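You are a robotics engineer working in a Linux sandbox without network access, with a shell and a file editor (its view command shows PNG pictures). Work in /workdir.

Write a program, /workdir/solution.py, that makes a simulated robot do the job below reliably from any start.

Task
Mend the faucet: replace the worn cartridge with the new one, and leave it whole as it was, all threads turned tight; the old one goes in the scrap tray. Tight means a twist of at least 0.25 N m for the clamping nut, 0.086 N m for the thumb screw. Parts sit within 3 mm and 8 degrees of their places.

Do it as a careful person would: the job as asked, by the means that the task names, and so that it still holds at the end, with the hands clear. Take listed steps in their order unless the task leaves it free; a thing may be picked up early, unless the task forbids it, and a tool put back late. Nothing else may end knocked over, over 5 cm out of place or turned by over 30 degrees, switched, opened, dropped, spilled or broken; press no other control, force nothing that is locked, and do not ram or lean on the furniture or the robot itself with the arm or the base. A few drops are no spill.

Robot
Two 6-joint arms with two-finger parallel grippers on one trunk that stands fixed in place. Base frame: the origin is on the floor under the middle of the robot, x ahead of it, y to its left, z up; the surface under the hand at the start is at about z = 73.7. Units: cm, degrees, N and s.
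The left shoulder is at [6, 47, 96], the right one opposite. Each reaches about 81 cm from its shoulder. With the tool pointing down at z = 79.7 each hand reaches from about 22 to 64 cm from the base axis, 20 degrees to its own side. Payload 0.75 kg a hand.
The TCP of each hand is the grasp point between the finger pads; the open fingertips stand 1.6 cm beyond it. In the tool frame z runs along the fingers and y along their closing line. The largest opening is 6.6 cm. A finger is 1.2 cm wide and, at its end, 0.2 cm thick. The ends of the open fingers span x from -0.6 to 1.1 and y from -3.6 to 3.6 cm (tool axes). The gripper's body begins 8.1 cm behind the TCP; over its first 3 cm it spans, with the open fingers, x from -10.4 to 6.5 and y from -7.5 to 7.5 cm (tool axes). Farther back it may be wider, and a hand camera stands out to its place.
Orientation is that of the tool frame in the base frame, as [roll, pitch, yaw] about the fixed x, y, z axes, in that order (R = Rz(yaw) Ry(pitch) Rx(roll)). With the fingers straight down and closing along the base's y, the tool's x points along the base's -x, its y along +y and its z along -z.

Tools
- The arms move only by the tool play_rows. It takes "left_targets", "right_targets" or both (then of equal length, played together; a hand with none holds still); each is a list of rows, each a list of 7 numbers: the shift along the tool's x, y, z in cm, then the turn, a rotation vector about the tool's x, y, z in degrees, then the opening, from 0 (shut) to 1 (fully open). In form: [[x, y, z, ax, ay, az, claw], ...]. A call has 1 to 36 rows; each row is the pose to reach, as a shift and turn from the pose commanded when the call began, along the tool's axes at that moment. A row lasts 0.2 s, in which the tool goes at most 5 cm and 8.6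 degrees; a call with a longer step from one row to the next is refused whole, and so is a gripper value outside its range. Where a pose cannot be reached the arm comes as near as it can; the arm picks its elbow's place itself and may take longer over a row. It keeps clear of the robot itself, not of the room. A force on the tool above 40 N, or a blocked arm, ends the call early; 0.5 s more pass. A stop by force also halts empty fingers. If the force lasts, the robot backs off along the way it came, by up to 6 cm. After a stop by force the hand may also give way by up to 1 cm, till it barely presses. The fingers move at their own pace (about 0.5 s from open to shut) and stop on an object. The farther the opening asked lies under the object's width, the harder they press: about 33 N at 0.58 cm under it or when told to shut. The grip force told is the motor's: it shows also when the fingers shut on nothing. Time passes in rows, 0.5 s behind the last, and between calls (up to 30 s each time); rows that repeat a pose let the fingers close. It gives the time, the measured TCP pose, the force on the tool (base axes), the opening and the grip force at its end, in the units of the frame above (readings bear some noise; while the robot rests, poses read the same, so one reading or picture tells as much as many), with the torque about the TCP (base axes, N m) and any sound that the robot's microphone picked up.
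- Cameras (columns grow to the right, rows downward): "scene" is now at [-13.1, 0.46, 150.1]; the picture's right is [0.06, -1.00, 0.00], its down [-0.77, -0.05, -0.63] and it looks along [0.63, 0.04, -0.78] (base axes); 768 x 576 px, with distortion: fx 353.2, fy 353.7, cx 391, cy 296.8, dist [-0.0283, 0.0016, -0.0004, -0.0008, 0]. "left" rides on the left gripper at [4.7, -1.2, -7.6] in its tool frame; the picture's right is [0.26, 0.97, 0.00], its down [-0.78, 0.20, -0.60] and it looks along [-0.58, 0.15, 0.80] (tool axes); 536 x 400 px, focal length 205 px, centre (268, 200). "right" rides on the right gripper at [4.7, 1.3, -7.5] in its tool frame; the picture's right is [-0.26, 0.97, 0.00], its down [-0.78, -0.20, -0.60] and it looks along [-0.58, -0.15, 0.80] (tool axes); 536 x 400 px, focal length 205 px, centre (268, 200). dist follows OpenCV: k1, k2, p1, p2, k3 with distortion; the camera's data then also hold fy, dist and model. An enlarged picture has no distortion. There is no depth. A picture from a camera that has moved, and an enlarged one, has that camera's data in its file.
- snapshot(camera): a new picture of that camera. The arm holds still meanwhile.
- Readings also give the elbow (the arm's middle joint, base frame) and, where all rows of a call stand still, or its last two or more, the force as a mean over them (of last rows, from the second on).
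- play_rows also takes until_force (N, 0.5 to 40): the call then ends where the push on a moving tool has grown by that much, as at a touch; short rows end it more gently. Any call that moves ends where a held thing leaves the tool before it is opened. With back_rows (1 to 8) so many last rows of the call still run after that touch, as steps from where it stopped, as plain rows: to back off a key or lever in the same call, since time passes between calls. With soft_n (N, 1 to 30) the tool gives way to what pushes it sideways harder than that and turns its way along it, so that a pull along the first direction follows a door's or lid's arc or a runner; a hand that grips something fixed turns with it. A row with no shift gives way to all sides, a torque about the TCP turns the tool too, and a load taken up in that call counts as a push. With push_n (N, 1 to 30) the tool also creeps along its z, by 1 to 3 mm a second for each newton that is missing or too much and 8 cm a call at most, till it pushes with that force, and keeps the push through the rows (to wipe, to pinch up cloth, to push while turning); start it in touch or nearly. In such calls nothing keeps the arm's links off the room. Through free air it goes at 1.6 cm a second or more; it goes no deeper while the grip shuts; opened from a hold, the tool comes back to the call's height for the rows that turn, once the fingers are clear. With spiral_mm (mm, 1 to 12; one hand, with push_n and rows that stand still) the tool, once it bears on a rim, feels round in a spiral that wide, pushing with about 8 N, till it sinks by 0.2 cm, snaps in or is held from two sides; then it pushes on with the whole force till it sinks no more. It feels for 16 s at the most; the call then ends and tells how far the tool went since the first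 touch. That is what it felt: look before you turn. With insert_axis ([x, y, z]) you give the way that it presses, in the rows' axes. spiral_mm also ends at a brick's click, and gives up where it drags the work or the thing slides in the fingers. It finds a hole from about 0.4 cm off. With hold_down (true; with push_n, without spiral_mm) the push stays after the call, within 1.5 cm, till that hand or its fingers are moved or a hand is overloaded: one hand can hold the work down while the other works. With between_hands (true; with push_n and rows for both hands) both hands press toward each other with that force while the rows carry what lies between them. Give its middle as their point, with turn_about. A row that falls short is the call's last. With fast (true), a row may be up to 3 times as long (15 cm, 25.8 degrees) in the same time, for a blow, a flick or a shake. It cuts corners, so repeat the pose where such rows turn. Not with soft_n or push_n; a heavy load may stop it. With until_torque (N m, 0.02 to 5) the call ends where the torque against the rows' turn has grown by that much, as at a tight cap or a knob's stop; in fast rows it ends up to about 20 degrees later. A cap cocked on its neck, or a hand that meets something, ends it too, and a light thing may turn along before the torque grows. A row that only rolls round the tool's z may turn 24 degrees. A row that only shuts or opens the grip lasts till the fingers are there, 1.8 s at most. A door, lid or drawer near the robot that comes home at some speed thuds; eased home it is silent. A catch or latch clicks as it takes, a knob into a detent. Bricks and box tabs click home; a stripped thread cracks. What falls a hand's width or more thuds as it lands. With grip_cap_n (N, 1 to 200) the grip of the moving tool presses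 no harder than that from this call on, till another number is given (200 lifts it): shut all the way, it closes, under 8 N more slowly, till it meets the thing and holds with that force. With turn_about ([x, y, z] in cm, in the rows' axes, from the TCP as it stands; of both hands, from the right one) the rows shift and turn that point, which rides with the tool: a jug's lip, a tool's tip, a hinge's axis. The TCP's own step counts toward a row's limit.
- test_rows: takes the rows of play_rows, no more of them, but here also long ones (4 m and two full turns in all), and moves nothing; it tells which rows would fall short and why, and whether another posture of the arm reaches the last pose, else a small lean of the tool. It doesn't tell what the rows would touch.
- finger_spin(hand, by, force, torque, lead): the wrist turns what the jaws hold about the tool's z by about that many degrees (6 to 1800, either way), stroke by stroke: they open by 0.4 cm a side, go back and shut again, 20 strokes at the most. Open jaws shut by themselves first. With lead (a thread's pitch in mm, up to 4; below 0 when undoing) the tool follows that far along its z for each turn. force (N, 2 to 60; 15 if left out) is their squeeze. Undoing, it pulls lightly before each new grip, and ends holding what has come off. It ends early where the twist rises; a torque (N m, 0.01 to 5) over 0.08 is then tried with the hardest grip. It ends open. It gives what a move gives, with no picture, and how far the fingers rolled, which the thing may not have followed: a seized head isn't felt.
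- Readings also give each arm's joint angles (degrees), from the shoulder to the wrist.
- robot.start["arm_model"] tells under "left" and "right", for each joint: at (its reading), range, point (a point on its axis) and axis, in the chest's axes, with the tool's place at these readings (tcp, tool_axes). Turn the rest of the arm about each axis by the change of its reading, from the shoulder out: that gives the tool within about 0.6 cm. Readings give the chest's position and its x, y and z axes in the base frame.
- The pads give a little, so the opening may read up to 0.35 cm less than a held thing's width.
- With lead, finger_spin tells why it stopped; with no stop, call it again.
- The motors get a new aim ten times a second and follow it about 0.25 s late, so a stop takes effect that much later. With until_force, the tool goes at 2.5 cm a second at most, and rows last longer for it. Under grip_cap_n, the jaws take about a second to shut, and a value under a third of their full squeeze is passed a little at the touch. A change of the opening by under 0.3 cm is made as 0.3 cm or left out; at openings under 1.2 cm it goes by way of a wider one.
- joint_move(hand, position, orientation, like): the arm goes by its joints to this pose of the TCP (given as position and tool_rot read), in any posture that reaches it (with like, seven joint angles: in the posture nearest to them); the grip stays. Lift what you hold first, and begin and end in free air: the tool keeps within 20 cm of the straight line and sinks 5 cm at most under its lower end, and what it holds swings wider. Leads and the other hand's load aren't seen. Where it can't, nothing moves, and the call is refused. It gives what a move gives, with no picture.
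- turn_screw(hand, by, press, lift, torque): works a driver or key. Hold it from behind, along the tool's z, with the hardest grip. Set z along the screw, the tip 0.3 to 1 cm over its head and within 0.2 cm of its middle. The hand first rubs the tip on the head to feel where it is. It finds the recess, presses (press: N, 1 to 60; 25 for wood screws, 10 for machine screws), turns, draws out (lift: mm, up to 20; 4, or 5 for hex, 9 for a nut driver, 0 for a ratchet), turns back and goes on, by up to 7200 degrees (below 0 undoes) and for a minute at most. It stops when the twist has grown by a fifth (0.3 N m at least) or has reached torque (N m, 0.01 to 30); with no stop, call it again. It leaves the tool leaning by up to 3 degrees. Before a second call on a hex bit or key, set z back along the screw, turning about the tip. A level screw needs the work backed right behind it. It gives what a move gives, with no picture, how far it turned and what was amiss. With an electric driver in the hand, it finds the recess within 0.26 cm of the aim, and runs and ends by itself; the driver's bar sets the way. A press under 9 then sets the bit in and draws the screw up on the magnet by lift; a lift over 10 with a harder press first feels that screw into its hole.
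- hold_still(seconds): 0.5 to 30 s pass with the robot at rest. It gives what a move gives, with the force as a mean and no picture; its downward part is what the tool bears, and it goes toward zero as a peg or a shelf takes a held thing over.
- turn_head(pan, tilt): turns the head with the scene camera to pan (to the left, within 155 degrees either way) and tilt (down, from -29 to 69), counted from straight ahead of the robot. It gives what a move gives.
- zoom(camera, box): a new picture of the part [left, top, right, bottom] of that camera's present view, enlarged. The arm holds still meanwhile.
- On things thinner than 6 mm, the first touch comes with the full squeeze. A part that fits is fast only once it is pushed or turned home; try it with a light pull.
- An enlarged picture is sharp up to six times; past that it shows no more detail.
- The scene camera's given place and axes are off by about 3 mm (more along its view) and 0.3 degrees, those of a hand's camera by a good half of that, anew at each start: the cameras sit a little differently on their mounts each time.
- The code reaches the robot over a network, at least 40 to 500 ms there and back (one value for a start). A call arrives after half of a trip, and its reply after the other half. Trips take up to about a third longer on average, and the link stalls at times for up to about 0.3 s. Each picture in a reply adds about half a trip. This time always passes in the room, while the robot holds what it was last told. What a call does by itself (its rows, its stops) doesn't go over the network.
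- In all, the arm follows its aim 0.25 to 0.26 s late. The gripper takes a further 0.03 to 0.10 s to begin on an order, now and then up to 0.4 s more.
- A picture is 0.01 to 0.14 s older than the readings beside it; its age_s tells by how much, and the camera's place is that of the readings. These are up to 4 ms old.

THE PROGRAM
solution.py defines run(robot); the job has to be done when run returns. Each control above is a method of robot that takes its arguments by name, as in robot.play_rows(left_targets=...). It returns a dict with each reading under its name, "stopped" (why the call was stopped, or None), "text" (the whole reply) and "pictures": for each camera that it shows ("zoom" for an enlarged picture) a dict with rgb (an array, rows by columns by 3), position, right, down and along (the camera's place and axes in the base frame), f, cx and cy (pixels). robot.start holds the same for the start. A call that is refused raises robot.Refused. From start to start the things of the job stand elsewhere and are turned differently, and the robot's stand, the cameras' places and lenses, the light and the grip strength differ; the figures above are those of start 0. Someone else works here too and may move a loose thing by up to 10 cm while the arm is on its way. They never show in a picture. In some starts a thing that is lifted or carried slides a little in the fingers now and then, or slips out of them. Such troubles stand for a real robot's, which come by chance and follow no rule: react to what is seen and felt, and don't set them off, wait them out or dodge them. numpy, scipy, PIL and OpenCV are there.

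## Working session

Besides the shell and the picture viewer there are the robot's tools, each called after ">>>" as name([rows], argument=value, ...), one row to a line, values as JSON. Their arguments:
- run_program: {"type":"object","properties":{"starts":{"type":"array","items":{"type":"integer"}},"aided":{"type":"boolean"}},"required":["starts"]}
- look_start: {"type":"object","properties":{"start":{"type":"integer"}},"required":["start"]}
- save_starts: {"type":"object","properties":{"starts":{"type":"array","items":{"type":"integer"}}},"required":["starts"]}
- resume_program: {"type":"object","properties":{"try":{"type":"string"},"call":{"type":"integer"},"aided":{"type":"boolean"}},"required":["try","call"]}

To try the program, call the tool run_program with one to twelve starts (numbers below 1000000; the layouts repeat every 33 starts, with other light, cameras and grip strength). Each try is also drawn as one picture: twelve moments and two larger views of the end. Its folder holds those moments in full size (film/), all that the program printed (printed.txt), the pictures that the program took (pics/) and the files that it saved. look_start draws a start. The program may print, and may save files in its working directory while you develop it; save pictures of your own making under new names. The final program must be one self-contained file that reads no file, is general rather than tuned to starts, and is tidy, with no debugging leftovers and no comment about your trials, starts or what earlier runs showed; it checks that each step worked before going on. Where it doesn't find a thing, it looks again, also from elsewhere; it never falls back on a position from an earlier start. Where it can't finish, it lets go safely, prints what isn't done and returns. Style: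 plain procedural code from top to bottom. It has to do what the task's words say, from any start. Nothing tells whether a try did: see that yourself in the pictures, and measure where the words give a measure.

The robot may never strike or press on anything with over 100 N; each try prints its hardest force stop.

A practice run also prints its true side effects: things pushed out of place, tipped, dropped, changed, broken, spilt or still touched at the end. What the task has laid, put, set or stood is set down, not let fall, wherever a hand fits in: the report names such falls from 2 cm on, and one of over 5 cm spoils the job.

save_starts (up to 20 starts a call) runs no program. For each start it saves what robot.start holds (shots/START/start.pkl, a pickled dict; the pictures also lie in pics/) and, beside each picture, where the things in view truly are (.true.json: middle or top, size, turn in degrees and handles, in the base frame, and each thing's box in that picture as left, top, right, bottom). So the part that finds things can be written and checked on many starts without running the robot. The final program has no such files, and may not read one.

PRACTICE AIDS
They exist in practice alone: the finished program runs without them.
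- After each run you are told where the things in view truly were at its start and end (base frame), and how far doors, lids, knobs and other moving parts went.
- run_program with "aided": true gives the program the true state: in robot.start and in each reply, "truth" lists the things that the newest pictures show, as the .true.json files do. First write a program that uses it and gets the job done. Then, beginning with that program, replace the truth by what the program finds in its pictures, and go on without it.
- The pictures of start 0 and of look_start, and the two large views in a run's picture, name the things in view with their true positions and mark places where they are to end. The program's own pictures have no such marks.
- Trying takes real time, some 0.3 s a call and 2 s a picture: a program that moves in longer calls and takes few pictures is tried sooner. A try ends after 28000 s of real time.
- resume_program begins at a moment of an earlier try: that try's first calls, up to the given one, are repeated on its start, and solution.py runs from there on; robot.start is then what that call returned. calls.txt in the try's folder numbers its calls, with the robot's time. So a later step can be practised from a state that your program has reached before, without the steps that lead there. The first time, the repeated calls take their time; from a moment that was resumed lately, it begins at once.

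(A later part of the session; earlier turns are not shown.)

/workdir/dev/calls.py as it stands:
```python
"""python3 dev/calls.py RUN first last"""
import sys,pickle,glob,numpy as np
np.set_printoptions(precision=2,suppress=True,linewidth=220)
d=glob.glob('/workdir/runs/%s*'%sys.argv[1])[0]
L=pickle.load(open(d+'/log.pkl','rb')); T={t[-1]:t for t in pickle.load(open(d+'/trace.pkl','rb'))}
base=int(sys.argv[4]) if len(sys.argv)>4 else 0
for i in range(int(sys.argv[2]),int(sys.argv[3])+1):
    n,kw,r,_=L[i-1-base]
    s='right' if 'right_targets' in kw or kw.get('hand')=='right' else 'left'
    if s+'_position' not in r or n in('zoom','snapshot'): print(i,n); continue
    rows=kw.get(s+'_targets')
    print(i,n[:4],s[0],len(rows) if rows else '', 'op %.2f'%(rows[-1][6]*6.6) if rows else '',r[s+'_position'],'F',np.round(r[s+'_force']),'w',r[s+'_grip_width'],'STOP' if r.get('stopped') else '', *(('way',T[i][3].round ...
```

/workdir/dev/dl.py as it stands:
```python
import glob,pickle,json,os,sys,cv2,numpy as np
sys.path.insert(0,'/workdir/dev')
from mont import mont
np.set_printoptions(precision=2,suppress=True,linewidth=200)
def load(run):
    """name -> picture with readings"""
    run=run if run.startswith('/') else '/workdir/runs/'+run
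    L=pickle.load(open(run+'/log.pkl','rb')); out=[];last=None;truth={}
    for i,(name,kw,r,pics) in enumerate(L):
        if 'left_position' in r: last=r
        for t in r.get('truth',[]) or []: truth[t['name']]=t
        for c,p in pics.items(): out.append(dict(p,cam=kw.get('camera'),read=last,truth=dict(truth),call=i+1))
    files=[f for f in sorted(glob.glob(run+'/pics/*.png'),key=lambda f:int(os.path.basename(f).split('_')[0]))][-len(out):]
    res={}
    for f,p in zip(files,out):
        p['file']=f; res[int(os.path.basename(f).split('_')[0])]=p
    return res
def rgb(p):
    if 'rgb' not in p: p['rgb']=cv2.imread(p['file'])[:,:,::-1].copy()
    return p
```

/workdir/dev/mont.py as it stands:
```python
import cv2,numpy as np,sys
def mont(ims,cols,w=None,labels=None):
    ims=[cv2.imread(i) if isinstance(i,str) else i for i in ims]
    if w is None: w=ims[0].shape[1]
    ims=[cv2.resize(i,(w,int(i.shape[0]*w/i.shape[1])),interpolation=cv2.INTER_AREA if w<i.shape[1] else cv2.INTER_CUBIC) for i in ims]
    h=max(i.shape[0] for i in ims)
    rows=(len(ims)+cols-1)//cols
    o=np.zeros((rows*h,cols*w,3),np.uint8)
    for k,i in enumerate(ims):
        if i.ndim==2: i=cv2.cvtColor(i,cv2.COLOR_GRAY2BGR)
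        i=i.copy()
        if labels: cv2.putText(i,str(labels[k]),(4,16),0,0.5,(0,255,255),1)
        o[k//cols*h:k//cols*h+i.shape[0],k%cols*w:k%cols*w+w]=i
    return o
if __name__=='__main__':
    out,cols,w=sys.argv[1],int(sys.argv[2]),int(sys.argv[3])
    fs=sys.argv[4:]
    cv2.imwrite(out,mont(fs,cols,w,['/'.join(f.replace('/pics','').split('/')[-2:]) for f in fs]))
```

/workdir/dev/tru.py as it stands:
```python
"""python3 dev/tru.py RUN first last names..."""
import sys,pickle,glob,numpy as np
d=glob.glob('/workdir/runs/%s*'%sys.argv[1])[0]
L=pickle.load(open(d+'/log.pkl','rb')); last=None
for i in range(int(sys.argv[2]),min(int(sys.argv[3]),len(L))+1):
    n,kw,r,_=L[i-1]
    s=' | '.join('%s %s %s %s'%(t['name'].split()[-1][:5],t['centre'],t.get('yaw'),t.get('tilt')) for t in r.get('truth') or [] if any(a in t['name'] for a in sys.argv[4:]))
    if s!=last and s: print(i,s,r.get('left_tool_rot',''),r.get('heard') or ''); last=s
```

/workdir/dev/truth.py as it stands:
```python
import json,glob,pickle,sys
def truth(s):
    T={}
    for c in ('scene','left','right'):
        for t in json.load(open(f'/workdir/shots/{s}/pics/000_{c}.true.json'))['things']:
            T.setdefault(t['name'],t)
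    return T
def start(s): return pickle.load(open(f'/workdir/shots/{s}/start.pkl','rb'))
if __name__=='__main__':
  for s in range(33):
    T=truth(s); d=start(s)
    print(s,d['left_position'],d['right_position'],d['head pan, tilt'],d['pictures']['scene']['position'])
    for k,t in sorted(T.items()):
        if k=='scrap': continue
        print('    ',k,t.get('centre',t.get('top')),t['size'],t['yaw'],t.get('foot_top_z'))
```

>>> run_program(starts=[22,23,24,26,27,29,30,31], aided=true)

```text
start 22: the program ran to its end; ended at 251 s after 165 calls; force stops 0; side effects: none; picture: runs/037_start22/film.png
truly, at the start (base frame, cm): new cartridge middle [40.2, -7.1, 78.0], turned 93.0 degrees; faucet lever middle [37.1, 15.1, 93.5], turned -86.0 degrees; dome shroud middle [40.4, 15.3, 89.9], turned -86.0 degrees; thumb screw middle [40.4, 15.3, 94.4], turned -86.0 degrees; scrap top [40.8, -16.7, 75.1], turned 4.0 degrees; scrap tray middle [40.8, -16.7, 76.1], turned 4.0 degrees; drilled block middle [24.0, 34.2, 75.8], turned -86.0 degrees
truly, at the end (base frame, cm): new cartridge middle [40.2, -7.1, 78.0], turned 93.0 degrees; faucet lever middle [50.1, 36.7, 76.0], turned -90.0 degrees; dome shroud middle [40.4, 15.3, 89.9], turned -86.0 degrees; thumb screw middle [50.9, 60.7, 75.6], turned 55.0 degrees; worn cartridge middle [40.4, 15.3, 90.6], turned -86.0 degrees; scrap top [40.8, -16.7, 75.1], turned 4.0 degrees; drilled block middle [24.0, 34.2, 75.8], turned -86.0 degrees; leaflet middle [66.2, 3.0, 88.0], turned -77.0 degrees; dehumidifier switch middle [52.4, -45.0, 73.9], turned to -0.0 degrees (shut 0.0, open 50.0)
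truly, parts that move: dehumidifier switch turns from 0 (shut) to 50 (open) degrees: -0 at the start, -0 to -0 on the way, -0 at the end
[134] MISHAP the lever slipped out of the fingers
Traceback (most recent call last):
  File "solution.py", line 1620, in run
    try: main(Logged(robot))
         ~~~~^^^^^^^^^^^^^^^
  File "solution.py", line 1646, in main
    while not deliver(job, 'lever', [arm], put_on): pass
              ~~~~~~~^^^^^^^^^^^^^^^^^^^^^^^^^^^^^
  File "solution.py", line 1434, in deliver
    arm = fetch(job, name, arms, goals)
  File "solution.py", line 1427, in fetch
    raise Mishap(f"the {name} had fallen over")
<run_path>.Mishap: the lever had fallen over

calls 165 pictures 29 real 321 s

start 23: the program ran to its end; ended at 170 s after 93 calls; force stops 0; side effects: none; picture: runs/037_start23/film.png
truly, at the start (base frame, cm): new cartridge middle [34.2, 12.5, 78.0], turned -94.0 degrees; faucet lever middle [35.7, 25.8, 93.4], turned -80.0 degrees; dome shroud middle [39.0, 26.3, 89.8], turned -80.0 degrees; thumb screw middle [39.0, 26.3, 94.4], turned -80.0 degrees; scrap top [42.4, -5.6, 75.1], turned 10.0 degrees; drilled block middle [20.9, 43.5, 75.8], turned -80.0 degrees
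truly, at the end (base frame, cm): new cartridge middle [34.2, 12.5, 78.0], turned -94.0 degrees; faucet lever middle [41.0, 45.8, 76.2], turned -25.0 degrees; dome shroud middle [39.0, 26.3, 89.8], turned -80.0 degrees; thumb screw middle [42.4, 48.9, 77.2], turned 150.0 degrees; worn cartridge middle [39.0, 26.3, 90.6], turned -80.0 degrees; scrap top [42.4, -5.6, 75.1], turned 10.0 degrees; drilled block middle [20.9, 43.5, 75.8], turned -80.0 degrees; leaflet middle [61.6, 21.0, 87.9], turned -88.0 degrees
in
    while not deliver(job, 'lever', [arm], put_on): pass
              ~~~~~~~^^^^^^^^^^^^^^^^^^^^^^^^^^^^^
  File "solution.py", line 1439, in deliver
    put(job, arm, goal)
    ~~~^^^^^^^^^^^^^^^^
  File "solution.py", line 1330, in put_on
    insert(job, arm, target)
    ~~~~~~^^^^^^^^^^^^^^^^^^
  File "solution.py", line 1312, in insert
    travel(job, arm, raised(target, faucet_top(job) + 1.0 - target[2, 3]) @ inverse(arm.hold))
    ~~~~~~^^^^^^^^^^^^^^^^^^^^^^^^^^^^^^^^^^^^^^^^^^^^^^^^^^^^^^^^^^^^^^^^^^^^^^^^^^^^^^^^^^^^
  File "solution.py", line 1020, in travel
    follow(arm, up + across[1:] + down)
    ~~~~~~^^^^^^^^^^^^^^^^^^^^^^^^^^^^^
  File "solution.py", line 478, in follow
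    done = play(arm, aims + aims[-1:])
  File "solution.py", line 458, in play
    raise Mishap(f"the {arm.held} slipped out of the fingers")
<run_path>.Mishap: the lever slipped out of the fingers

calls 93 pictures 18 real 204 s

start 24: the program ran to its end; ended at 808 s after 525 calls; force stops 0; side effects: none; picture: runs/037_start24/film.png
truly, at the start (base frame, cm): new cartridge middle [34.2, -6.4, 77.8], turned 149.0 degrees; faucet lever middle [37.1, 9.8, 93.2], turned -82.0 degrees; dome shroud middle [40.4, 10.2, 89.6], turned -82.0 degrees; thumb screw middle [40.4, 10.2, 94.2], turned -82.0 degrees; scrap top [42.9, -21.7, 74.9], turned 8.0 degrees; drilled block middle [22.8, 28.0, 75.6], turned -82.0 degrees; scrap tray middle [42.9, -21.7, 75.9], turned 8.0 degrees
truly, at the end (base frame, cm): new cartridge middle [34.2, -6.4, 77.8], turned 149.0 degrees; faucet lever middle [37.1, 9.8, 93.1], turned -82.0 degrees; dome shroud middle [40.4, 10.2, 89.6], turned -82.0 degrees; thumb screw middle [40.4, 10.2, 94.4], turned 98.0 degrees; scrap top [42.9, -21.7, 74.9], turned 8.0 degrees; leaflet middle [64.2, -0.4, 87.7], turned -84.0 degrees; drilled block middle [22.8, 28.0, 75.6], turned -82.0 degrees; scrap tray middle [42.9, -21.7, 75.9], turned 8.0 degrees
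good 10
calls 525 pictures 92 real 959 s

start 26: the program ran to its end; ended at 664 s after 498 calls; force stops 0; side effects: none; picture: runs/037_start26/film.png
truly, at the start (base frame, cm): new cartridge middle [31.4, 3.0, 78.1], turned 100.0 degrees; faucet lever middle [34.5, 23.0, 93.6], turned -83.0 degrees; dome shroud middle [37.8, 23.4, 90.0], turned -83.0 degrees; thumb screw middle [37.8, 23.4, 94.5], turned -83.0 degrees; scrap top [39.6, -8.6, 75.2], turned 7.0 degrees; drilled block middle [20.5, 41.5, 75.9], turned -83.0 degrees
truly, at the end (base frame, cm): new cartridge middle [31.4, 3.0, 78.1], turned 100.0 degrees; faucet lever middle [34.5, 23.0, 93.4], turned -83.0 degrees; dome shroud middle [37.8, 23.4, 90.0], turned -83.0 degrees; thumb screw middle [37.8, 23.4, 94.8], turned 89.0 degrees; scrap top [39.6, -8.6, 75.2], turned 7.0 degrees; drilled block middle [20.5, 41.5, 75.9], turned -83.0 degrees; leaflet middle [66.0, 5.1, 88.1], turned -75.0 degrees; scrap tray middle [39.6, -8.6, 76.2], turned 7.0 degrees; dehumidifier switch middle [52.5, -36.3, 74.0], turned to -0.0 degrees (shut 0.0, open 50.0)
truly, parts that move: dehumidifier switch turns from 0 (shut) to 50 (open) degrees: -0 at the start, -0 to -0 on the way, -0 at the end
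good 10
calls 498 pictures 92 real 821 s

start 27: the program ran to its end; ended at 525 s after 326 calls; force stops 0; side effects: none; picture: runs/037_start27/film.png
truly, at the start (base frame, cm): new cartridge middle [43.1, -11.7, 76.5], turned 33.0 degrees; faucet lever middle [37.3, 10.3, 92.0], turned -56.0 degrees; dome shroud middle [40.1, 12.2, 88.4], turned -56.0 degrees; thumb screw middle [40.1, 12.2, 92.9], turned -56.0 degrees; scrap top [53.5, -7.5, 73.6], turned 137.0 degrees; drilled block middle [16.4, 20.3, 74.3], turned -56.0 degrees
truly, at the end (base frame, cm): new cartridge middle [43.1, -11.7, 76.5], turned 33.0 degrees; faucet lever middle [39.3, 34.1, 74.8], turned -111.0 degrees; dome shroud middle [40.1, 12.2, 88.4], turned -56.0 degrees; thumb screw middle [19.1, 15.8, 74.1], turned -154.0 degrees; worn cartridge middle [40.1, 12.2, 89.1], turned -56.0 degrees; scrap top [53.5, -7.5, 73.6], turned 137.0 degrees; leaflet middle [72.9, 4.9, 86.5], turned -54.0 degrees
in
    while not deliver(job, 'lever', [arm], put_on): pass
              ~~~~~~~^^^^^^^^^^^^^^^^^^^^^^^^^^^^^
  File "solution.py", line 1439, in deliver
    put(job, arm, goal)
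    ~~~^^^^^^^^^^^^^^^^
  File "solution.py", line 1330, in put_on
    insert(job, arm, target)
    ~~~~~~^^^^^^^^^^^^^^^^^^
  File "solution.py", line 1312, in insert
    travel(job, arm, raised(target, faucet_top(job) + 1.0 - target[2, 3]) @ inverse(arm.hold))
    ~~~~~~^^^^^^^^^^^^^^^^^^^^^^^^^^^^^^^^^^^^^^^^^^^^^^^^^^^^^^^^^^^^^^^^^^^^^^^^^^^^^^^^^^^^
  File "solution.py", line 1020, in travel
    follow(arm, up + across[1:] + down)
    ~~~~~~^^^^^^^^^^^^^^^^^^^^^^^^^^^^^
  File "solution.py", line 478, in follow
    done = play(arm, aims + aims[-1:])
  File "solution.py", line 458, in play
    raise Mishap(f"the {arm.held} slipped out of the fingers")
<run_path>.Mishap: the lever slipped out of the fingers

calls 326 pictures 58 real 654 s

start 29: the program ran to its end; ended at 789 s after 536 calls; force stops 0; side effects: none; picture: runs/037_start29/film.png
truly, at the start (base frame, cm): new cartridge middle [43.4, -1.6, 77.6], turned -123.0 degrees; faucet lever middle [40.9, 15.1, 93.1], turned -80.0 degrees; dome shroud middle [44.1, 15.6, 89.5], turned -80.0 degrees; thumb screw middle [44.1, 15.6, 94.1], turned -80.0 degrees; scrap top [47.5, -16.2, 74.7], turned 10.0 degrees; drilled block middle [26.0, 32.9, 75.4], turned -80.0 degrees; scrap tray middle [47.5, -16.2, 75.7], turned 10.0 degrees
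truly, at the end (base frame, cm): new cartridge middle [43.4, -1.6, 77.6], turned -123.0 degrees; faucet lever middle [40.8, 15.1, 92.9], turned -80.0 degrees; dome shroud middle [44.1, 15.6, 89.5], turned -80.0 degrees; thumb screw middle [44.1, 15.6, 94.3], turned 95.0 degrees; scrap top [47.5, -16.2, 74.7], turned 10.0 degrees; drilled block middle [26.0, 32.9, 75.4], turned -80.0 degrees; leaflet middle [72.8, 3.0, 87.6], turned -76.0 degrees; scrap tray middle [47.5, -16.2, 75.7], turned 10.0 degrees
good 10
calls 536 pictures 92 real 950 s

start 30: the program ran to its end; ended at 815 s after 519 calls; force stops 0; side effects: none; picture: runs/037_start30/film.png
truly, at the start (base frame, cm): new cartridge middle [31.3, 4.4, 77.8], turned 120.0 degrees; faucet lever middle [33.1, 21.8, 93.2], turned -88.0 degrees; dome shroud middle [36.4, 21.9, 89.6], turned -88.0 degrees; thumb screw middle [36.4, 21.9, 94.2], turned -88.0 degrees; scrap top [35.4, -10.2, 74.9], turned 2.0 degrees; drilled block middle [20.9, 41.4, 75.6], turned -88.0 degrees
truly, at the end (base frame, cm): new cartridge middle [31.3, 4.4, 77.8], turned 120.0 degrees; faucet lever middle [33.1, 21.7, 93.0], turned -88.0 degrees; dome shroud middle [36.4, 21.9, 89.6], turned -88.0 degrees; thumb screw middle [36.4, 21.9, 94.4], turned 84.0 degrees; scrap top [35.4, -10.2, 74.9], turned 2.0 degrees; leaflet middle [62.6, 12.3, 87.7], turned -84.0 degrees; drilled block middle [20.9, 41.4, 75.6], turned -88.0 degrees; scrap tray middle [35.4, -10.2, 75.9], turned 2.0 degrees; dehumidifier switch middle [45.7, -38.9, 73.7], turned to -0.0 degrees (shut 0.0, open 50.0); humidity dial middle [47.0, -61.9, 73.5], turned to 0.0 degrees (shut 0.0, open 180.0)
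truly, parts that move: dehumidifier switch turns from 0 (shut) to 50 (open) degrees: -0 at the start, -0 to -0 on the way, -0 at the end; humidity dial turns from 0 (shut) to 180 (open) degrees: 0 at the start, 0 to 0 on the way, 0 at the end
good 10
calls 519 pictures 92 real 958 s

start 31: the program ran to its end; ended at 1056 s after 625 calls; force stops 0; side effects: none; picture: runs/037_start31/film.png
truly, at the start (base frame, cm): new cartridge middle [25.9, 0.2, 77.0], turned 110.0 degrees; faucet lever middle [35.6, 9.9, 92.5], turned -99.0 degrees; dome shroud middle [38.9, 9.3, 88.9], turned -99.0 degrees; thumb screw middle [38.9, 9.3, 93.4], turned -99.0 degrees; scrap top [31.7, -21.9, 74.1], turned -9.0 degrees; drilled block middle [27.4, 31.5, 74.8], turned -99.0 degrees; scrap tray middle [31.7, -21.9, 75.1], turned -9.0 degrees; leaflet middle [62.2, -5.7, 87.0], turned -97.0 degrees
truly, at the end (base frame, cm): new cartridge middle [25.9, 0.2, 77.0], turned 110.0 degrees; faucet lever middle [35.6, 9.8, 92.3], turned -99.0 degrees; dome shroud middle [38.9, 9.3, 88.9], turned -99.0 degrees; thumb screw middle [38.9, 9.3, 93.6], turned 74.0 degrees; scrap top [31.7, -21.9, 74.1], turned -9.0 degrees; leaflet middle [62.2, -5.7, 87.0], turned -97.0 degrees; drilled block middle [27.4, 31.5, 74.8], turned -99.0 degrees; dehumidifier switch middle [36.2, -52.1, 72.9], turned to -0.0 degrees (shut 0.0, open 50.0); scrap tray middle [31.7, -21.9, 75.1], turned -9.0 degrees
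truly, parts that move: dehumidifier switch turns from 0 (shut) to 50 (open) degrees: -0 at the start, -0 to -0 on the way, -0 at the end
[156] MISHAP the lever slipped out of the fingers
[182] MISHAP the lever slipped out of the fingers
[256] MISHAP the lever slipped out of the fingers
[284] MISHAP the lever slipped out of the fingers
good 10
calls 625 pictures 111 real 1183 s
```

```bash
cd /workdir; for s in 22 23 27 31; do echo "=========== $s"; grep -B6 "Trying again: the lever slipped" runs/037_start$s/dev.txt | grep -v "true\|Trying" | cut -c1-200; done; echo; for s in 22 23 24 26 27 29 30 31; do echo -n "$s: "; grep "hold lever" runs/037_start$s/dev.txt | sed 's/.*change \[\([^]]*\)\].*/\1/' | awk '{printf "%s ", $3}'; echo; done
```

```text
=========== 22
[128] grasp lever t 197.2 [40.65 15.23 93.91] z [-0.06 -0.07] yaw -25.9 F [2.6, -2.74, -0.94] T [0.25, 0.18, -0.02] w 3.71 33.1
[129] pulled 1 0.60 t 198.7 [40.67 15.13 94.51] z [-0.05 -0.06] yaw -25.9 F [1.0, -0.3, -8.2] T [-0.27, -0.25, 0.0] w 3.71 33.0
   hold lever 0.71 [ 0.02 -0.03  2.01] change [-0.01  0.01 -0.06] [-0.24 -0.6  -0.21]
   [133] play_rows stopped in row 8 (left hand): the held thing left the tool; the commanded pose is now the  []
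=========== 23
=========== 27
=========== 31
== checkpoint 147 remove lever
   sight 0.67 [-0.01  0.01  0.02  0.04 -0.12 -0.15] [-0.01  0.01  0.01  0.03 -0.09 -0.12]
[153] grasp lever t 275.7 [39.01  9.17 92.93] z [ 0.11 -0.12] yaw -39.0 F [4.25, -4.93, 7.41] T [0.2, 0.3, 0.0] w 3.72 30.7
[154] pulled 1 0.63 t 277.4 [38.95  9.25 93.56] z [ 0.02 -0.06] yaw -39.0 F [2.7, -1.0, -9.0] T [-0.21, -0.32, -0.04] w 3.72 30.2
   [155] play_rows stopped in row 5 (left hand): the held thing left the tool; the commanded pose is now the  []
--
[173] pulled 20 0.51 t 312.6 [38.92  9.23 93.95] z [-0.08  0.87] yaw -24.4 F [-2.0, 2.1, -30.7] T [-0.31, -0.22, -0.05] w 3.8 30.1
   hold lever 0.43 [ 0.87 -0.37  2.79] change [ 0.83 -0.35  0.79] [ 3.36  8.67 -1.63]
   [181] play_rows stopped in row 3 (left hand): the held thing left the tool; the commanded pose is now the  []
--
[247] pulled 20 0.50 t 436.3 [38.81  9.34 94.06] z [-0.3   1.23] yaw -38.8 F [-2.6, 2.7, -31.1] T [-0.42, -0.26, 0.03] w 3.72 30.0
   hold lever 0.44 [ 0.41 -0.36  2.69] change [ 0.4  -0.31  0.74] [2.64 7.71 2.24]
   [255] play_rows stopped in row 3 (left hand): the held thing left the tool; the commanded pose is now the  []
--
[275] pulled 15 0.46 t 484.8 [38.86  9.24 93.99] z [-0.49  0.84] yaw -24.1 F [-4.6, 5.9, -30.1] T [-0.37, -0.24, -0.01] w 3.8 30.1
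   hold lever 0.45 [ 0.9  -0.37  2.84] change [ 0.86 -0.35  0.77] [ 3.3   9.9  -1.42]
   [283] play_rows stopped in row 4 (left hand): the held thing left the tool; the commanded pose is now the  []

22: 0.01 -0.05 0.02 0.04 -0.06 -0.04 -0. 
23: -0.11 0.02 0.04 
24: -0.03 0.14 -0.02 0.01 0. -0.03 -0. 0.06 -0.07 0.16 -0.01 0.01 0.03 -0.02 0. 0.01 -0.02 0.06 -0.03 0.01 -0.02 -0.03 0.03 0.03 0.02 -0.01 -0.01 0.01 0.04 -0.03 0.06 0.01 -0.03 -0.02 -0.02 0.06 -0. 0.13 -0.01 0.01 
26: -0. -0. -0.01 0.01 -0.01 -0.02 -0.04 0. -0.07 0. 0.02 0. -0.05 0. -0.02 -0.01 0.05 -0.03 0.03 -0. -0.03 -0.01 0.01 -0.02 -0.05 0. 0.02 -0. -0.05 -0.02 -0.01 -0.01 -0.01 -0.02 -0.02 -0.02 -0.06 0. 0.03 -0.01 
27: -0.12 0.02 -0. -0. -0.02 -0.01 0.01 0.05 0.13 -0.02 0.02 0.03 -0.06 0.01 -0. -0.01 -0.01 0.02 0.02 0.01 -0.04 0.01 0.02 
29: -0.02 -0.01 0.04 0.02 -0.07 -0.03 0.01 0. 0.78 0.49 0.01 0.02 -0.11 -0.02 -0.03 0.04 -0.08 0.12 -0. 0.02 0. -0.02 0.02 0.03 0.02 -0.03 -0.01 0.02 -0.04 -0.01 -0.01 0.01 -0.08 -0.03 0.02 0.03 0. -0.03 0.05 0.01 
30: -0.04 -0.02 0.01 0.04 -0.04 -0. 0.02 0.04 -0.04 0.01 0.05 0.04 -0.01 -0.05 -0.01 0.03 -0.09 -0. 0.05 0.05 -0.02 -0.05 0. 0.03 -0.05 -0.02 0.05 0.04 -0.06 -0.01 0. 0.04 -0.02 -0.01 -0.01 0.05 -0.04 -0.04 -0.02 0.05 
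31: -0.07 -0.03 0.01 0.01 -0.02 0.1 0.02 0.03 0.79 0.03 -0.02 0.01 0.01 0.74 0.77 -0.02 -0.03 0. 0.13 -0.06 -0.05 -0.01 0.12 -0.03 0.13 0. 0.04 -0.07 -0. -0.04 0.05 -0.1 -0.02 -0.03 0.04 -0.02 -0.02 0.02 0.04 -0.05 -0.03 -0.03 0.02 
```

```bash
cd /workdir && python3 dev/calls.py 037_start22 128 134 | cut -c1-90; python3 dev/tru.py 037_start22 128 136 lever; echo; python3 dev/calls.py 037_start23 87 93 | cut -c1-90;  python3 dev/tru.py 037_start23 87 93 lever; echo; python3 dev/calls.py 037_start27 320 326 | cut -c1-90;  python3 dev/tru.py 037_start27 320 326 lever; echo; grep -A32 "checkpoint 147" runs/037_start31/dev.txt | cut -c1-170;  python3 dev/calls.py 037_start31 153 158 | cut -c1-90;  python3 dev/tru.py 037_start31 153 182 lever screw; grep -B8 -A3 "0.78\]" runs/037_start29/dev.txt | cut -c1-170
```

```text
128 play l 2 op 0.00 [40.37, 15.57, 93.81] F [ 2. -2. -0.] w 3.71 
129 play l 4 op 0.00 [40.39, 15.47, 94.41] F [ 1. -0. -8.] w 3.71  way [ 0. -1. -1.  0.  1
130 play l 5 op 0.00 [40.39, 15.52, 95.41] F [ 1. -2. -8.] w 3.7  way [ 1.  -1.  -1.  -0.1
131 play l 4 op 0.00 [40.53, 15.53, 96.66] F [ 2. -2. -9.] w 3.7  way [ 0.3 -1.  -1.  -0.1
132 zoom
133 play l 18 op 0.00 [43.47, 33.41, 98.23] F [ 0.  0. -1.] w 0.0 STOP
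134 join l   [43.47, 33.42, 98.23] F [ 6. -2.  0.] w 0.0 
128 lever [37.1, 15.1, 93.4] -85.0 3 [-177.5, -0.8, 152.1] 
129 lever [37.1, 15.0, 94.0] -85.0 2 [-177.5, -0.8, 152.0] 
130 lever [37.1, 15.1, 95.0] -86.0 2 [-177.5, -0.9, 151.8] 
131 lever [37.3, 15.1, 96.3] -85.0 2 [-177.5, -0.8, 151.9] 
133 lever [59.1, 36.1, 76.0] -36.0 176 [-177.4, -1.8, -174.7] 

87 zoom
88 play l 2 op 6.00 [41.98, 48.44, 76.55] F [2. 0. 5.] w 5.99  way [-1.   1.   1.   0.1 -1
89 play l 2 op 0.00 [41.93, 48.45, 76.47] F [4. 1. 6.] w 3.78 
90 play l 5 op 0.00 [41.93, 48.41, 79.42] F [ 3.  0. -9.] w 3.78  way [ 0.  -1.  -1.   0.1
91 zoom
92 play l 18 op 0.00 [41.93, 48.42, 86.85] F [-1. -0.  1.] w 0.0 STOP
93 join l   [41.92, 48.42, 86.84] F [-2.  0. -2.] w 0.0 
87 lever [40.4, 45.3, 76.2] -28.0 0  
89 lever [40.4, 45.3, 76.2] -27.0 0 [-179.7, -1.2, -129.4] 
90 lever [40.4, 45.4, 79.2] -27.0 0 [-179.7, -1.3, -129.4] 
92 lever [41.0, 45.8, 76.2] -25.0 0 [-179.5, -1.2, -129.3] 

320 zoom
321 play l 2 op 6.00 [40.68, 34.94, 75.28] F [-5.  2.  4.] w 6.0  way [ 0.8  1.  -0.9  1. 
322 play l 2 op 0.00 [40.74, 34.98, 75.27] F [-9.  3.  4.] w 3.79 
323 play l 5 op 0.00 [40.75, 34.94, 78.2] F [ -1.   0. -10.] w 3.79  way [-0. -1. -1. -0. 
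324 zoom
325 play l 18 op 0.00 [40.81, 34.85, 91.76] F [1. 0. 1.] w 0.0 STOP
326 join l   [40.73, 34.91, 91.73] F [-3.  1. -3.] w 0.0 
320 lever [37.6, 35.8, 74.8] -110.0 0  
322 lever [37.6, 35.9, 74.8] -110.0 0 [-179.5, -1.3, 145.7] 
323 lever [37.6, 35.9, 77.8] -110.0 0 [-179.4, -1.3, 145.6] 
325 lever [39.3, 34.1, 74.8] -111.0 0 [-179.4, -1.0, 145.5] thud

== checkpoint 147 remove lever
   sight 0.67 [-0.01  0.01  0.02  0.04 -0.12 -0.15] [-0.01  0.01  0.01  0.03 -0.09 -0.12]
[153] grasp lever t 275.7 [39.01  9.17 92.93] z [ 0.11 -0.12] yaw -39.0 F [4.25, -4.93, 7.41] T [0.2, 0.3, 0.0] w 3.72 30.7
[154] pulled 1 0.63 t 277.4 [38.95  9.25 93.56] z [ 0.02 -0.06] yaw -39.0 F [2.7, -1.0, -9.0] T [-0.21, -0.32, -0.04] w 3.72 30.2
     true faucet lever [35.6, 9.9, 92.9] -99.0 2 [91.1, 94.7]
   [155] play_rows stopped in row 5 (left hand): the held thing left the tool; the commanded pose is now the  []
Trying again: the lever slipped out of the fingers
[156] MISHAP the lever slipped out of the fingers
== checkpoint 156 remove lever
   seat lever 0.64 [ 0.06 -0.02  0.1 ] [ 0.02 -3.36  0.25] [0.37 0.39 0.63 0.42 0.36 0.37 0.39 0.63 0.42 0.36 0.26 0.21 0.25 0.26 0.2  0.18]
     true faucet lever [35.6, 9.8, 92.3] -99.0 3 [90.4, 94.2]
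   sight 0.61 [-0.02 -0.01 -0.17 -0.07 -0.11  0.12] [-0.01 -0.01 -0.16 -0.06 -0.09  0.1 ]
[168] grasp lever t 304.2 [39.03  9.16 92.95] z [-0.04 -0.02] yaw -24.1 F [5.16, -6.6, 8.04] T [0.24, 0.35, 0.05] w 3.8 29.7
[169] pulled 1 0.21 t 305.9 [38.92  9.24 93.16] z [-0.23  0.29] yaw -24.1 F [-7.0, 7.0, -21.6] T [-0.34, -0.31, -0.03] w 3.8 30.3
     true faucet lever [35.6, 9.9, 92.6] -100.0 0 [91.0, 94.2]
[170] pulled 5 0.01 t 307.6 [38.92  9.25 93.17] z [-0.23  0.29] yaw -24.1 F [3.5, -4.0, -20.3] T [-0.36, -0.29, -0.01] w 3.8 29.9
     true faucet lever [35.6, 9.9, 92.7] -100.0 0 [91.1, 94.2]
[171] pulled 10 0.17 t 309.3 [38.9   9.28 93.34] z [-0.29  0.42] yaw -24.1 F [-3.5, 4.1, -28.2] T [-0.38, -0.35, 0.0] w 3.8 29.8
     true faucet lever [35.6, 9.9, 92.7] -100.0 0 [91.1, 94.2]
[172] pulled 15 0.10 t 311.0 [38.9   9.26 93.44] z [-0.2  0.6] yaw -24.2 F [-1.7, 1.7, -29.8] T [-0.44, -0.21, 0.01] w 3.8 30.4
     true faucet lever [35.6, 9.9, 92.7] -100.0 0 [91.1, 94.2]
[173] pulled 20 0.51 t 312.6 [38.92  9.23 93.95] z [-0.08  0.87] yaw -24.4 F [-2.0, 2.1, -30.7] T [-0.31, -0.22, -0.05] w 3.8 30.1
     true faucet lever [35.6, 9.9, 92.7] -100.0 0 [91.1, 94.2]
   hold lever 0.43 [ 0.87 -0.37  2.79] change [ 0.83 -0.35  0.79] [ 3.36  8.67 -1.63]
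     true faucet lever [35.6, 9.9, 92.7] -99.0 0 [91.1, 94.2]
   [181] play_rows stopped in row 3 (left hand): the held thing left the tool; the commanded pose is now the  []
Trying again: the lever slipped out of the fingers
[182] MISHAP the lever slipped out of the fingers
== checkpoint 182 remove lever
   seat lever 0.64 [0.04 0.02 0.13] [-0.05 -3.34  0.02] [0.37 0.4  0.64 0.41 0.36 0.37 0.39 0.64 0.41 0.36 0.27 0.24 0.48 0.24 0.21 0.19]
     true faucet lever [35.6, 9.9, 92.3] -100.0 3 [90.4, 94.2]
   sight 0.64 [-0.02  0.02 -0.12 -0.25 -0.13  0.02] [-0.02  0.01 -0.11 -0.21 -0.11  0.02]
[195] grasp lever t 352.5 [39.03  9.21 92.95] z [-0.01 -0.14] yaw -24.1 F [0.35, 0.22, -0.25] T [0.26, 0.06, -0.05] w 3.8 30.5
153 play l 2 op 0.00 [38.72, 8.65, 93.12] F [ 4. -6.  8.] w 3.72 
154 play l 4 op 0.00 [38.66, 8.74, 93.75] F [ 3. -1. -9.] w 3.72  way [ 0. -1. -1. -0.  1.
155 play l 5 op 0.00 [38.68, 8.7, 95.1] F [-5.  5.  0.] w 1.64 STOP
156 join l   [38.69, 8.69, 95.09] F [ 7. -7.  0.] w 1.64 
157 play l 2 op 6.60 [38.7, 8.68, 95.09] F [ 7. -8.  2.] w 6.56 
158 play l 18 op 6.60 [30.02, 47.15, 110.54] F [ 9. -1.  5.] w 6.56  way [ 1. -1.  1.  1. 
153 lever [35.6, 9.8, 92.3] -99.0 3 | screw [38.9, 9.3, 93.6] 76.0 0 [178.7, 2.3, 139.7] 
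154 lever [35.6, 9.9, 92.9] -99.0 2 | screw [38.9, 9.3, 94.0] 76.0 2 [178.7, 2.2, 139.7] 
155 lever [35.6, 9.8, 92.3] -99.0 3 | screw [38.9, 9.3, 93.6] 72.0 0 [178.8, 2.5, 139.7] 
169 lever [35.6, 9.9, 92.6] -100.0 0 | screw [38.9, 9.3, 93.6] 72.0 0 [179.1, 2.1, 154.6] 
170 lever [35.6, 9.9, 92.7] -100.0 0 | screw [38.9, 9.3, 93.6] 72.0 0 [179.1, 2.1, 154.6] 
179 lever [35.6, 9.9, 92.7] -99.0 0 | screw [38.9, 9.3, 93.6] 73.0 0 [178.7, 1.2, 154.2] 
181 lever [35.6, 9.9, 92.3] -100.0 3 | screw [38.9, 9.3, 93.6] 73.0 0 [179.0, 1.7, 154.2] 
     true faucet lever [40.8, 15.0, 92.9] -80.0 3 [91.1, 94.8]
   askew 0.44 upright 0.51 [-0.13  0.01  1.67] 2.7332934715033157
     true thumb screw [44.1, 15.6, 94.3] 102.0 0 [93.0, 95.5]
== checkpoint 160 remove lever
   sight 0.66 [-0.04 -0.02 -0.04  0.07 -0.05 -0.08] [-0.03 -0.02 -0.04  0.05 -0.04 -0.06]
[167] grasp lever t 260.8 [44.12 15.79 93.73] z [-0.13  0.1 ] yaw -20.5 F [-0.2, 0.73, 4.22] T [0.07, 0.13, -0.03] w 3.72 32.6
[168] pulled 1 0.49 t 262.2 [44.12 15.75 94.22] z [-0.13  0.1 ] yaw -20.5 F [1.0, -2.8, -8.0] T [-0.22, -0.3, 0.0] w 3.72 33.3
     true faucet lever [40.9, 15.0, 93.5] -80.0 3 [91.7, 95.3]
   hold lever 0.45 [ 0.43 -0.2   2.63] change [ 0.49 -0.16  0.78] [1.17 5.73 0.56]
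     true faucet lever [40.8, 15.1, 94.6] -80.0 3 [92.8, 96.4]
   hold lever 0.70 [-0.22  0.03  3.13] change [-0.65  0.23  0.49] [ -2.31 -10.81  -0.44]
      down 0 0 [-0.03  0.13  0.22] [-7.8, 2.8, 2.3] [41.8, 37.4, 76.0]
--
   loose lever 0.73 [45.17 36.35 74.68] change [ 0.23 -0.09 -0.05] [-0.14 -0.33 -0.64]
   loose lever 0.69 [45.16 36.37 74.76] change [-0.    0.01  0.08] [-0.26 -0.39  0.06]
[519] grasp lever t 764.7 [45.23 36.33 76.85] z [ 0.11 -0.29] yaw 29.3 F [3.36, -0.36, 5.56] T [0.31, 0.26, -0.06] w 3.78 33.1
   hold lever 0.72 [0.02 0.02 2.14] change [-0.03 -0.07  0.05] [-0.53  0.11  0.76]
     true faucet lever [42.9, 33.7, 79.0] -47.0 0 [77.4, 80.6]
   hold lever 0.70 [0.05 0.03 2.16] change [0.02 0.01 0.01] [-0.09  0.51 -0.13]
   settle 4 [ 0.24 -0.14  0.44]
      down 0 0 [0.07 0.02 1.51] [-0.4, 0.0, 4.2] [40.9, 15.1, 94.6]
      down 0 0 [0.08 0.06 0.78] [3.4, -3.3, 1.7] [40.9, 15.1, 93.9]
      down 0 0 [0.07 0.03 0.01] [0.8, 0.4, 3.0] [40.9, 15.0, 93.1]
   insert lever 0 0.01
     true faucet lever [40.9, 15.0, 93.1] -80.0 1 [91.5, 94.7]
```

```bash
cd /workdir && cat dev/sim.py dev/all.py tmp/d2.py; grep -h "pulled" runs/03[12]_*/dev.txt runs/033_*/dev.txt | awk '$(NF-1)>4.8{print $3, ($4>0.3)}' | sort | uniq -c; grep -h askew runs/037_*/dev.txt | tr -d '[]' | awk '{print $2,$4,sqrt($5*$5+$6*$6)}' | sort -k2 -n | head -8;  grep -h askew runs/037_*/dev.txt | tr -d '[]' | awk '{print $2-$4,$4,sqrt($5*$5+$6*$6)}' | sort -n | tail -5; grep -h "  settle" runs/037_*/dev.txt | wc -l
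```

```text
"""offline check of the planning alone: python3 dev/sim.py [starts]"""
exec(open('/workdir/dev/all.py').read())
import builtins
LOG=[];BASE=0;TRUTH={};TRUE_NAME={k:k for k in SHAPE}
def nop(*a,**k): pass
print=tr=show=keep=checkpoint=nop; tell=builtins.print
EV=[]
def play(arm,aims):
    arm.angles=joint_angles(arm,aims[-1]); arm.aim=aims[-1]
    for a in aims:
        q=joint_angles(arm,a)
        if (q<arm.limits[0]).any() or (q>arm.limits[1]).any() or q[2]<5 or q[4]<8:
            if not EV or not EV[-1].startswith('LIM'): EV.append('LIM%s'%q.round())
    return True
def follow(arm,path,push=None): return play(arm,path)
def swing_to(arm,pose): play(arm,[pose])
def set_grip(arm,o,force=200): arm.opening=arm.width=o
def grasp(arm,name,pose,force=200):
    arm.held,arm.hold,arm.width=name,inverse(tool_pose(arm))@pose,WIDTH[name]
    e='%s:%s%d'%(name[:3],arm.side[0].upper(),round(180-tilt_of(tool_pose(arm))))
    if not EV or EV[-1]!=e: EV.append(e)
def sight(job,arm): arm.sightings.append(0); return True
def check_hold(job,arm): return True
def look_at_loose(*a): return True
def seat_error(*a): return 0,0
def lower(arm,target,floor,twist=0): move(arm,target@inverse(arm.hold))
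def work_down(*a): return 0
def screw_in(*a): pass
def locate_tray(job): pass
def hand_view(arm): pass
def tray_is_there(*a): return True
LAST={}
def locate(job,name): job.loose[name]=LAST[name]
_ps=plan_strokes
def plan_strokes(*a):
    r=_ps(*a); EV.append('(%d)'%(r[2]-r[1])); return r
_sd=set_down
def set_down(job,arm,t):
    EV.append('@%.0f,%.0f'%tuple(t[:2,3])); LAST[arm.held]=upright(t[:3,3],yaw_of(t)) if tilt_of(t)<30 else t; EV.append('t%d'%round(tilt_of(t))) if tilt_of(t)>1 else 0; _sd(job,arm,t)
def setup(s):
    T=truth(s); job=new_job(SimpleNamespace(start=start(s),Refused=OSError))
    d=T.get('dome shroud')
    if not d or 'new cartridge' not in T or 'scrap' not in T: return None
    job.faucet=F=upright([*d['centre'][:2], d['foot_top_z'][0] - 13.4], d['yaw'] + 90)
    c=T['new cartridge']; job.loose['new cartridge']=upright([*c['centre'][:2],F[2,3]],c['yaw']+90)
    job.tray=upright([*T['scrap']['top'][:2],F[2,3]],T['scrap']['yaw'])
    l=T.get('leaflet'); job.leaflet=upright([*l['centre'][:2],F[2,3]],l['yaw']+90)@frame([-8.6,0,0]) if l else F@frame([13,-16,0])
    job.worker, job.helper = sorted(job.arms.values(), key=lambda arm: length((arm.shoulder - job.faucet[:3, 3])[:2]))
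    G=apply(inverse(F),GRID); Lf=apply(inverse(job.leaflet),GRID); Tr=apply(inverse(job.tray),GRID)
    job.bare=(GRID[...,0]>24.5)&(G[...,0]>-21)&(G[...,1]<45)&(G[...,1]>-45)&~((abs(G[...,0]-3)<14)&(abs(G[...,1])<11.5))&~((abs(G[...,0]+15)<3)&(abs(G[...,1]-20)<4))&~((Lf[...,0]>-1)&(abs(Lf[...,1])<22))&~((abs(Tr[...,0])<7)&(abs(Tr[...,1])<6))
    for arm in job.arms.values(): swing_to(arm,rest_pose(arm))
    return job
if __name__=='__main__':
  for s in [int(a) for a in sys.argv[1:]] or sorted(int(x) for x in os.listdir('/workdir/shots')):
    job=setup(s)
    if not job: continue
    EV.clear(); t0=time.time()
    try:
        for step,name in STEPS:
            if step.__name__!='survey': persist(job,step,name)
    except Stuck as e: EV.append('STUCK %s'%e)
    tell(s,'%.0f'%length((job.worker.shoulder-job.faucet[:3,3])[:2]),' '.join(EV),'%.0fs'%(time.time()-t0))
import glob,sys
sys.path.insert(0,'/workdir/dev')
TRACE=[]
for f in sorted(glob.glob('/workdir/src/*.py')): exec(compile(open(f).read(),f,'exec'))
from dl import load,rgb
from truth import truth,start
import pickle,time,os
from mont import mont
def draw(p,items,scale=2,gain=1.3):
    im=cv2.resize(cv2.convertScaleAbs(p['rgb'][:,:,::-1],alpha=gain),None,fx=scale,fy=scale,interpolation=cv2.INTER_CUBIC)
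    for shape,pose,covers,col in items:
        e=outline(p,shape,pose,covers)
        for u in project(p,apply(pose,e[:,:3])): cv2.circle(im,tuple(int(round(x*16)) for x in (u*scale-.5)),14,col,-1,cv2.LINE_AA,4)
    return im
def sheet(ims,out,cols=3,width=640):
    ims=[cv2.resize(i,(width,int(width*.75)),interpolation=cv2.INTER_AREA) for i in ims]
    while len(ims)%cols: ims.append(ims[0]*0)
    cv2.imwrite(out,np.vstack([np.hstack(ims[i:i+cols]) for i in range(0,len(ims),cols)]))
def label(im,t): cv2.putText(im,t,(5,22),0,.7,(0,255,255),2); return im
def readpose(r,h): return frame(r[h+'_position'],Rotation.from_euler('xyz',r[h+'_tool_rot'],degrees=True).as_matrix())
import sys; sys.argv=sys.argv[:1]
__name__='x'
exec(open('/workdir/dev/sim.py').read())
rng=np.random.default_rng(0)
for k in range(14):
    s=int(rng.choice([0,2,5,7,10,25])); job=setup(s); name=['new cartridge','nut','dome'][k%3]
    job.mounted={}; job.loose={}
    for arm in job.arms.values(): arm.sightings=[0,0,0]
    while True:
        p=np.array([rng.uniform(26,55),rng.uniform(-10,45),job.faucet[2,3]])
        if at_places(ndimage.distance_transform_edt(job.bare)*CELL,p[None])[0]>4: break
    R=[r for r in resting_poses(name,p) if tilt_of(r)>30]; pose=levelled(R[-1] if k>9 else R[rng.integers(len(R))],2); job.loose[name]=pose
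    EV.clear(); t0=time.time(); tell=nop
    try: persist(job,install,name)
    except Stuck as e: EV.append('STUCK %s'%e)
    builtins.print(s,name,p[:2].round(),pose[:3,2].round(1),' '.join(EV),'%.0fs'%(time.time()-t0))
      3 1 0
     26 1 1
      3 5 1
0.35 0.35 0.342345
0.33 0.36 0.31257
0.34 0.37 0.152971
0.33 0.39 0.184391
0.35 0.40 0.38833
0.40 0.40 0.352278
0.33 0.41 0.174642
0.35 0.41 0.17
-0.02 0.46 0.302655
-0.02 0.46 0.310161
0 0.35 0.342345
0 0.40 0.352278
0.05 0.43 0.376563
5
```

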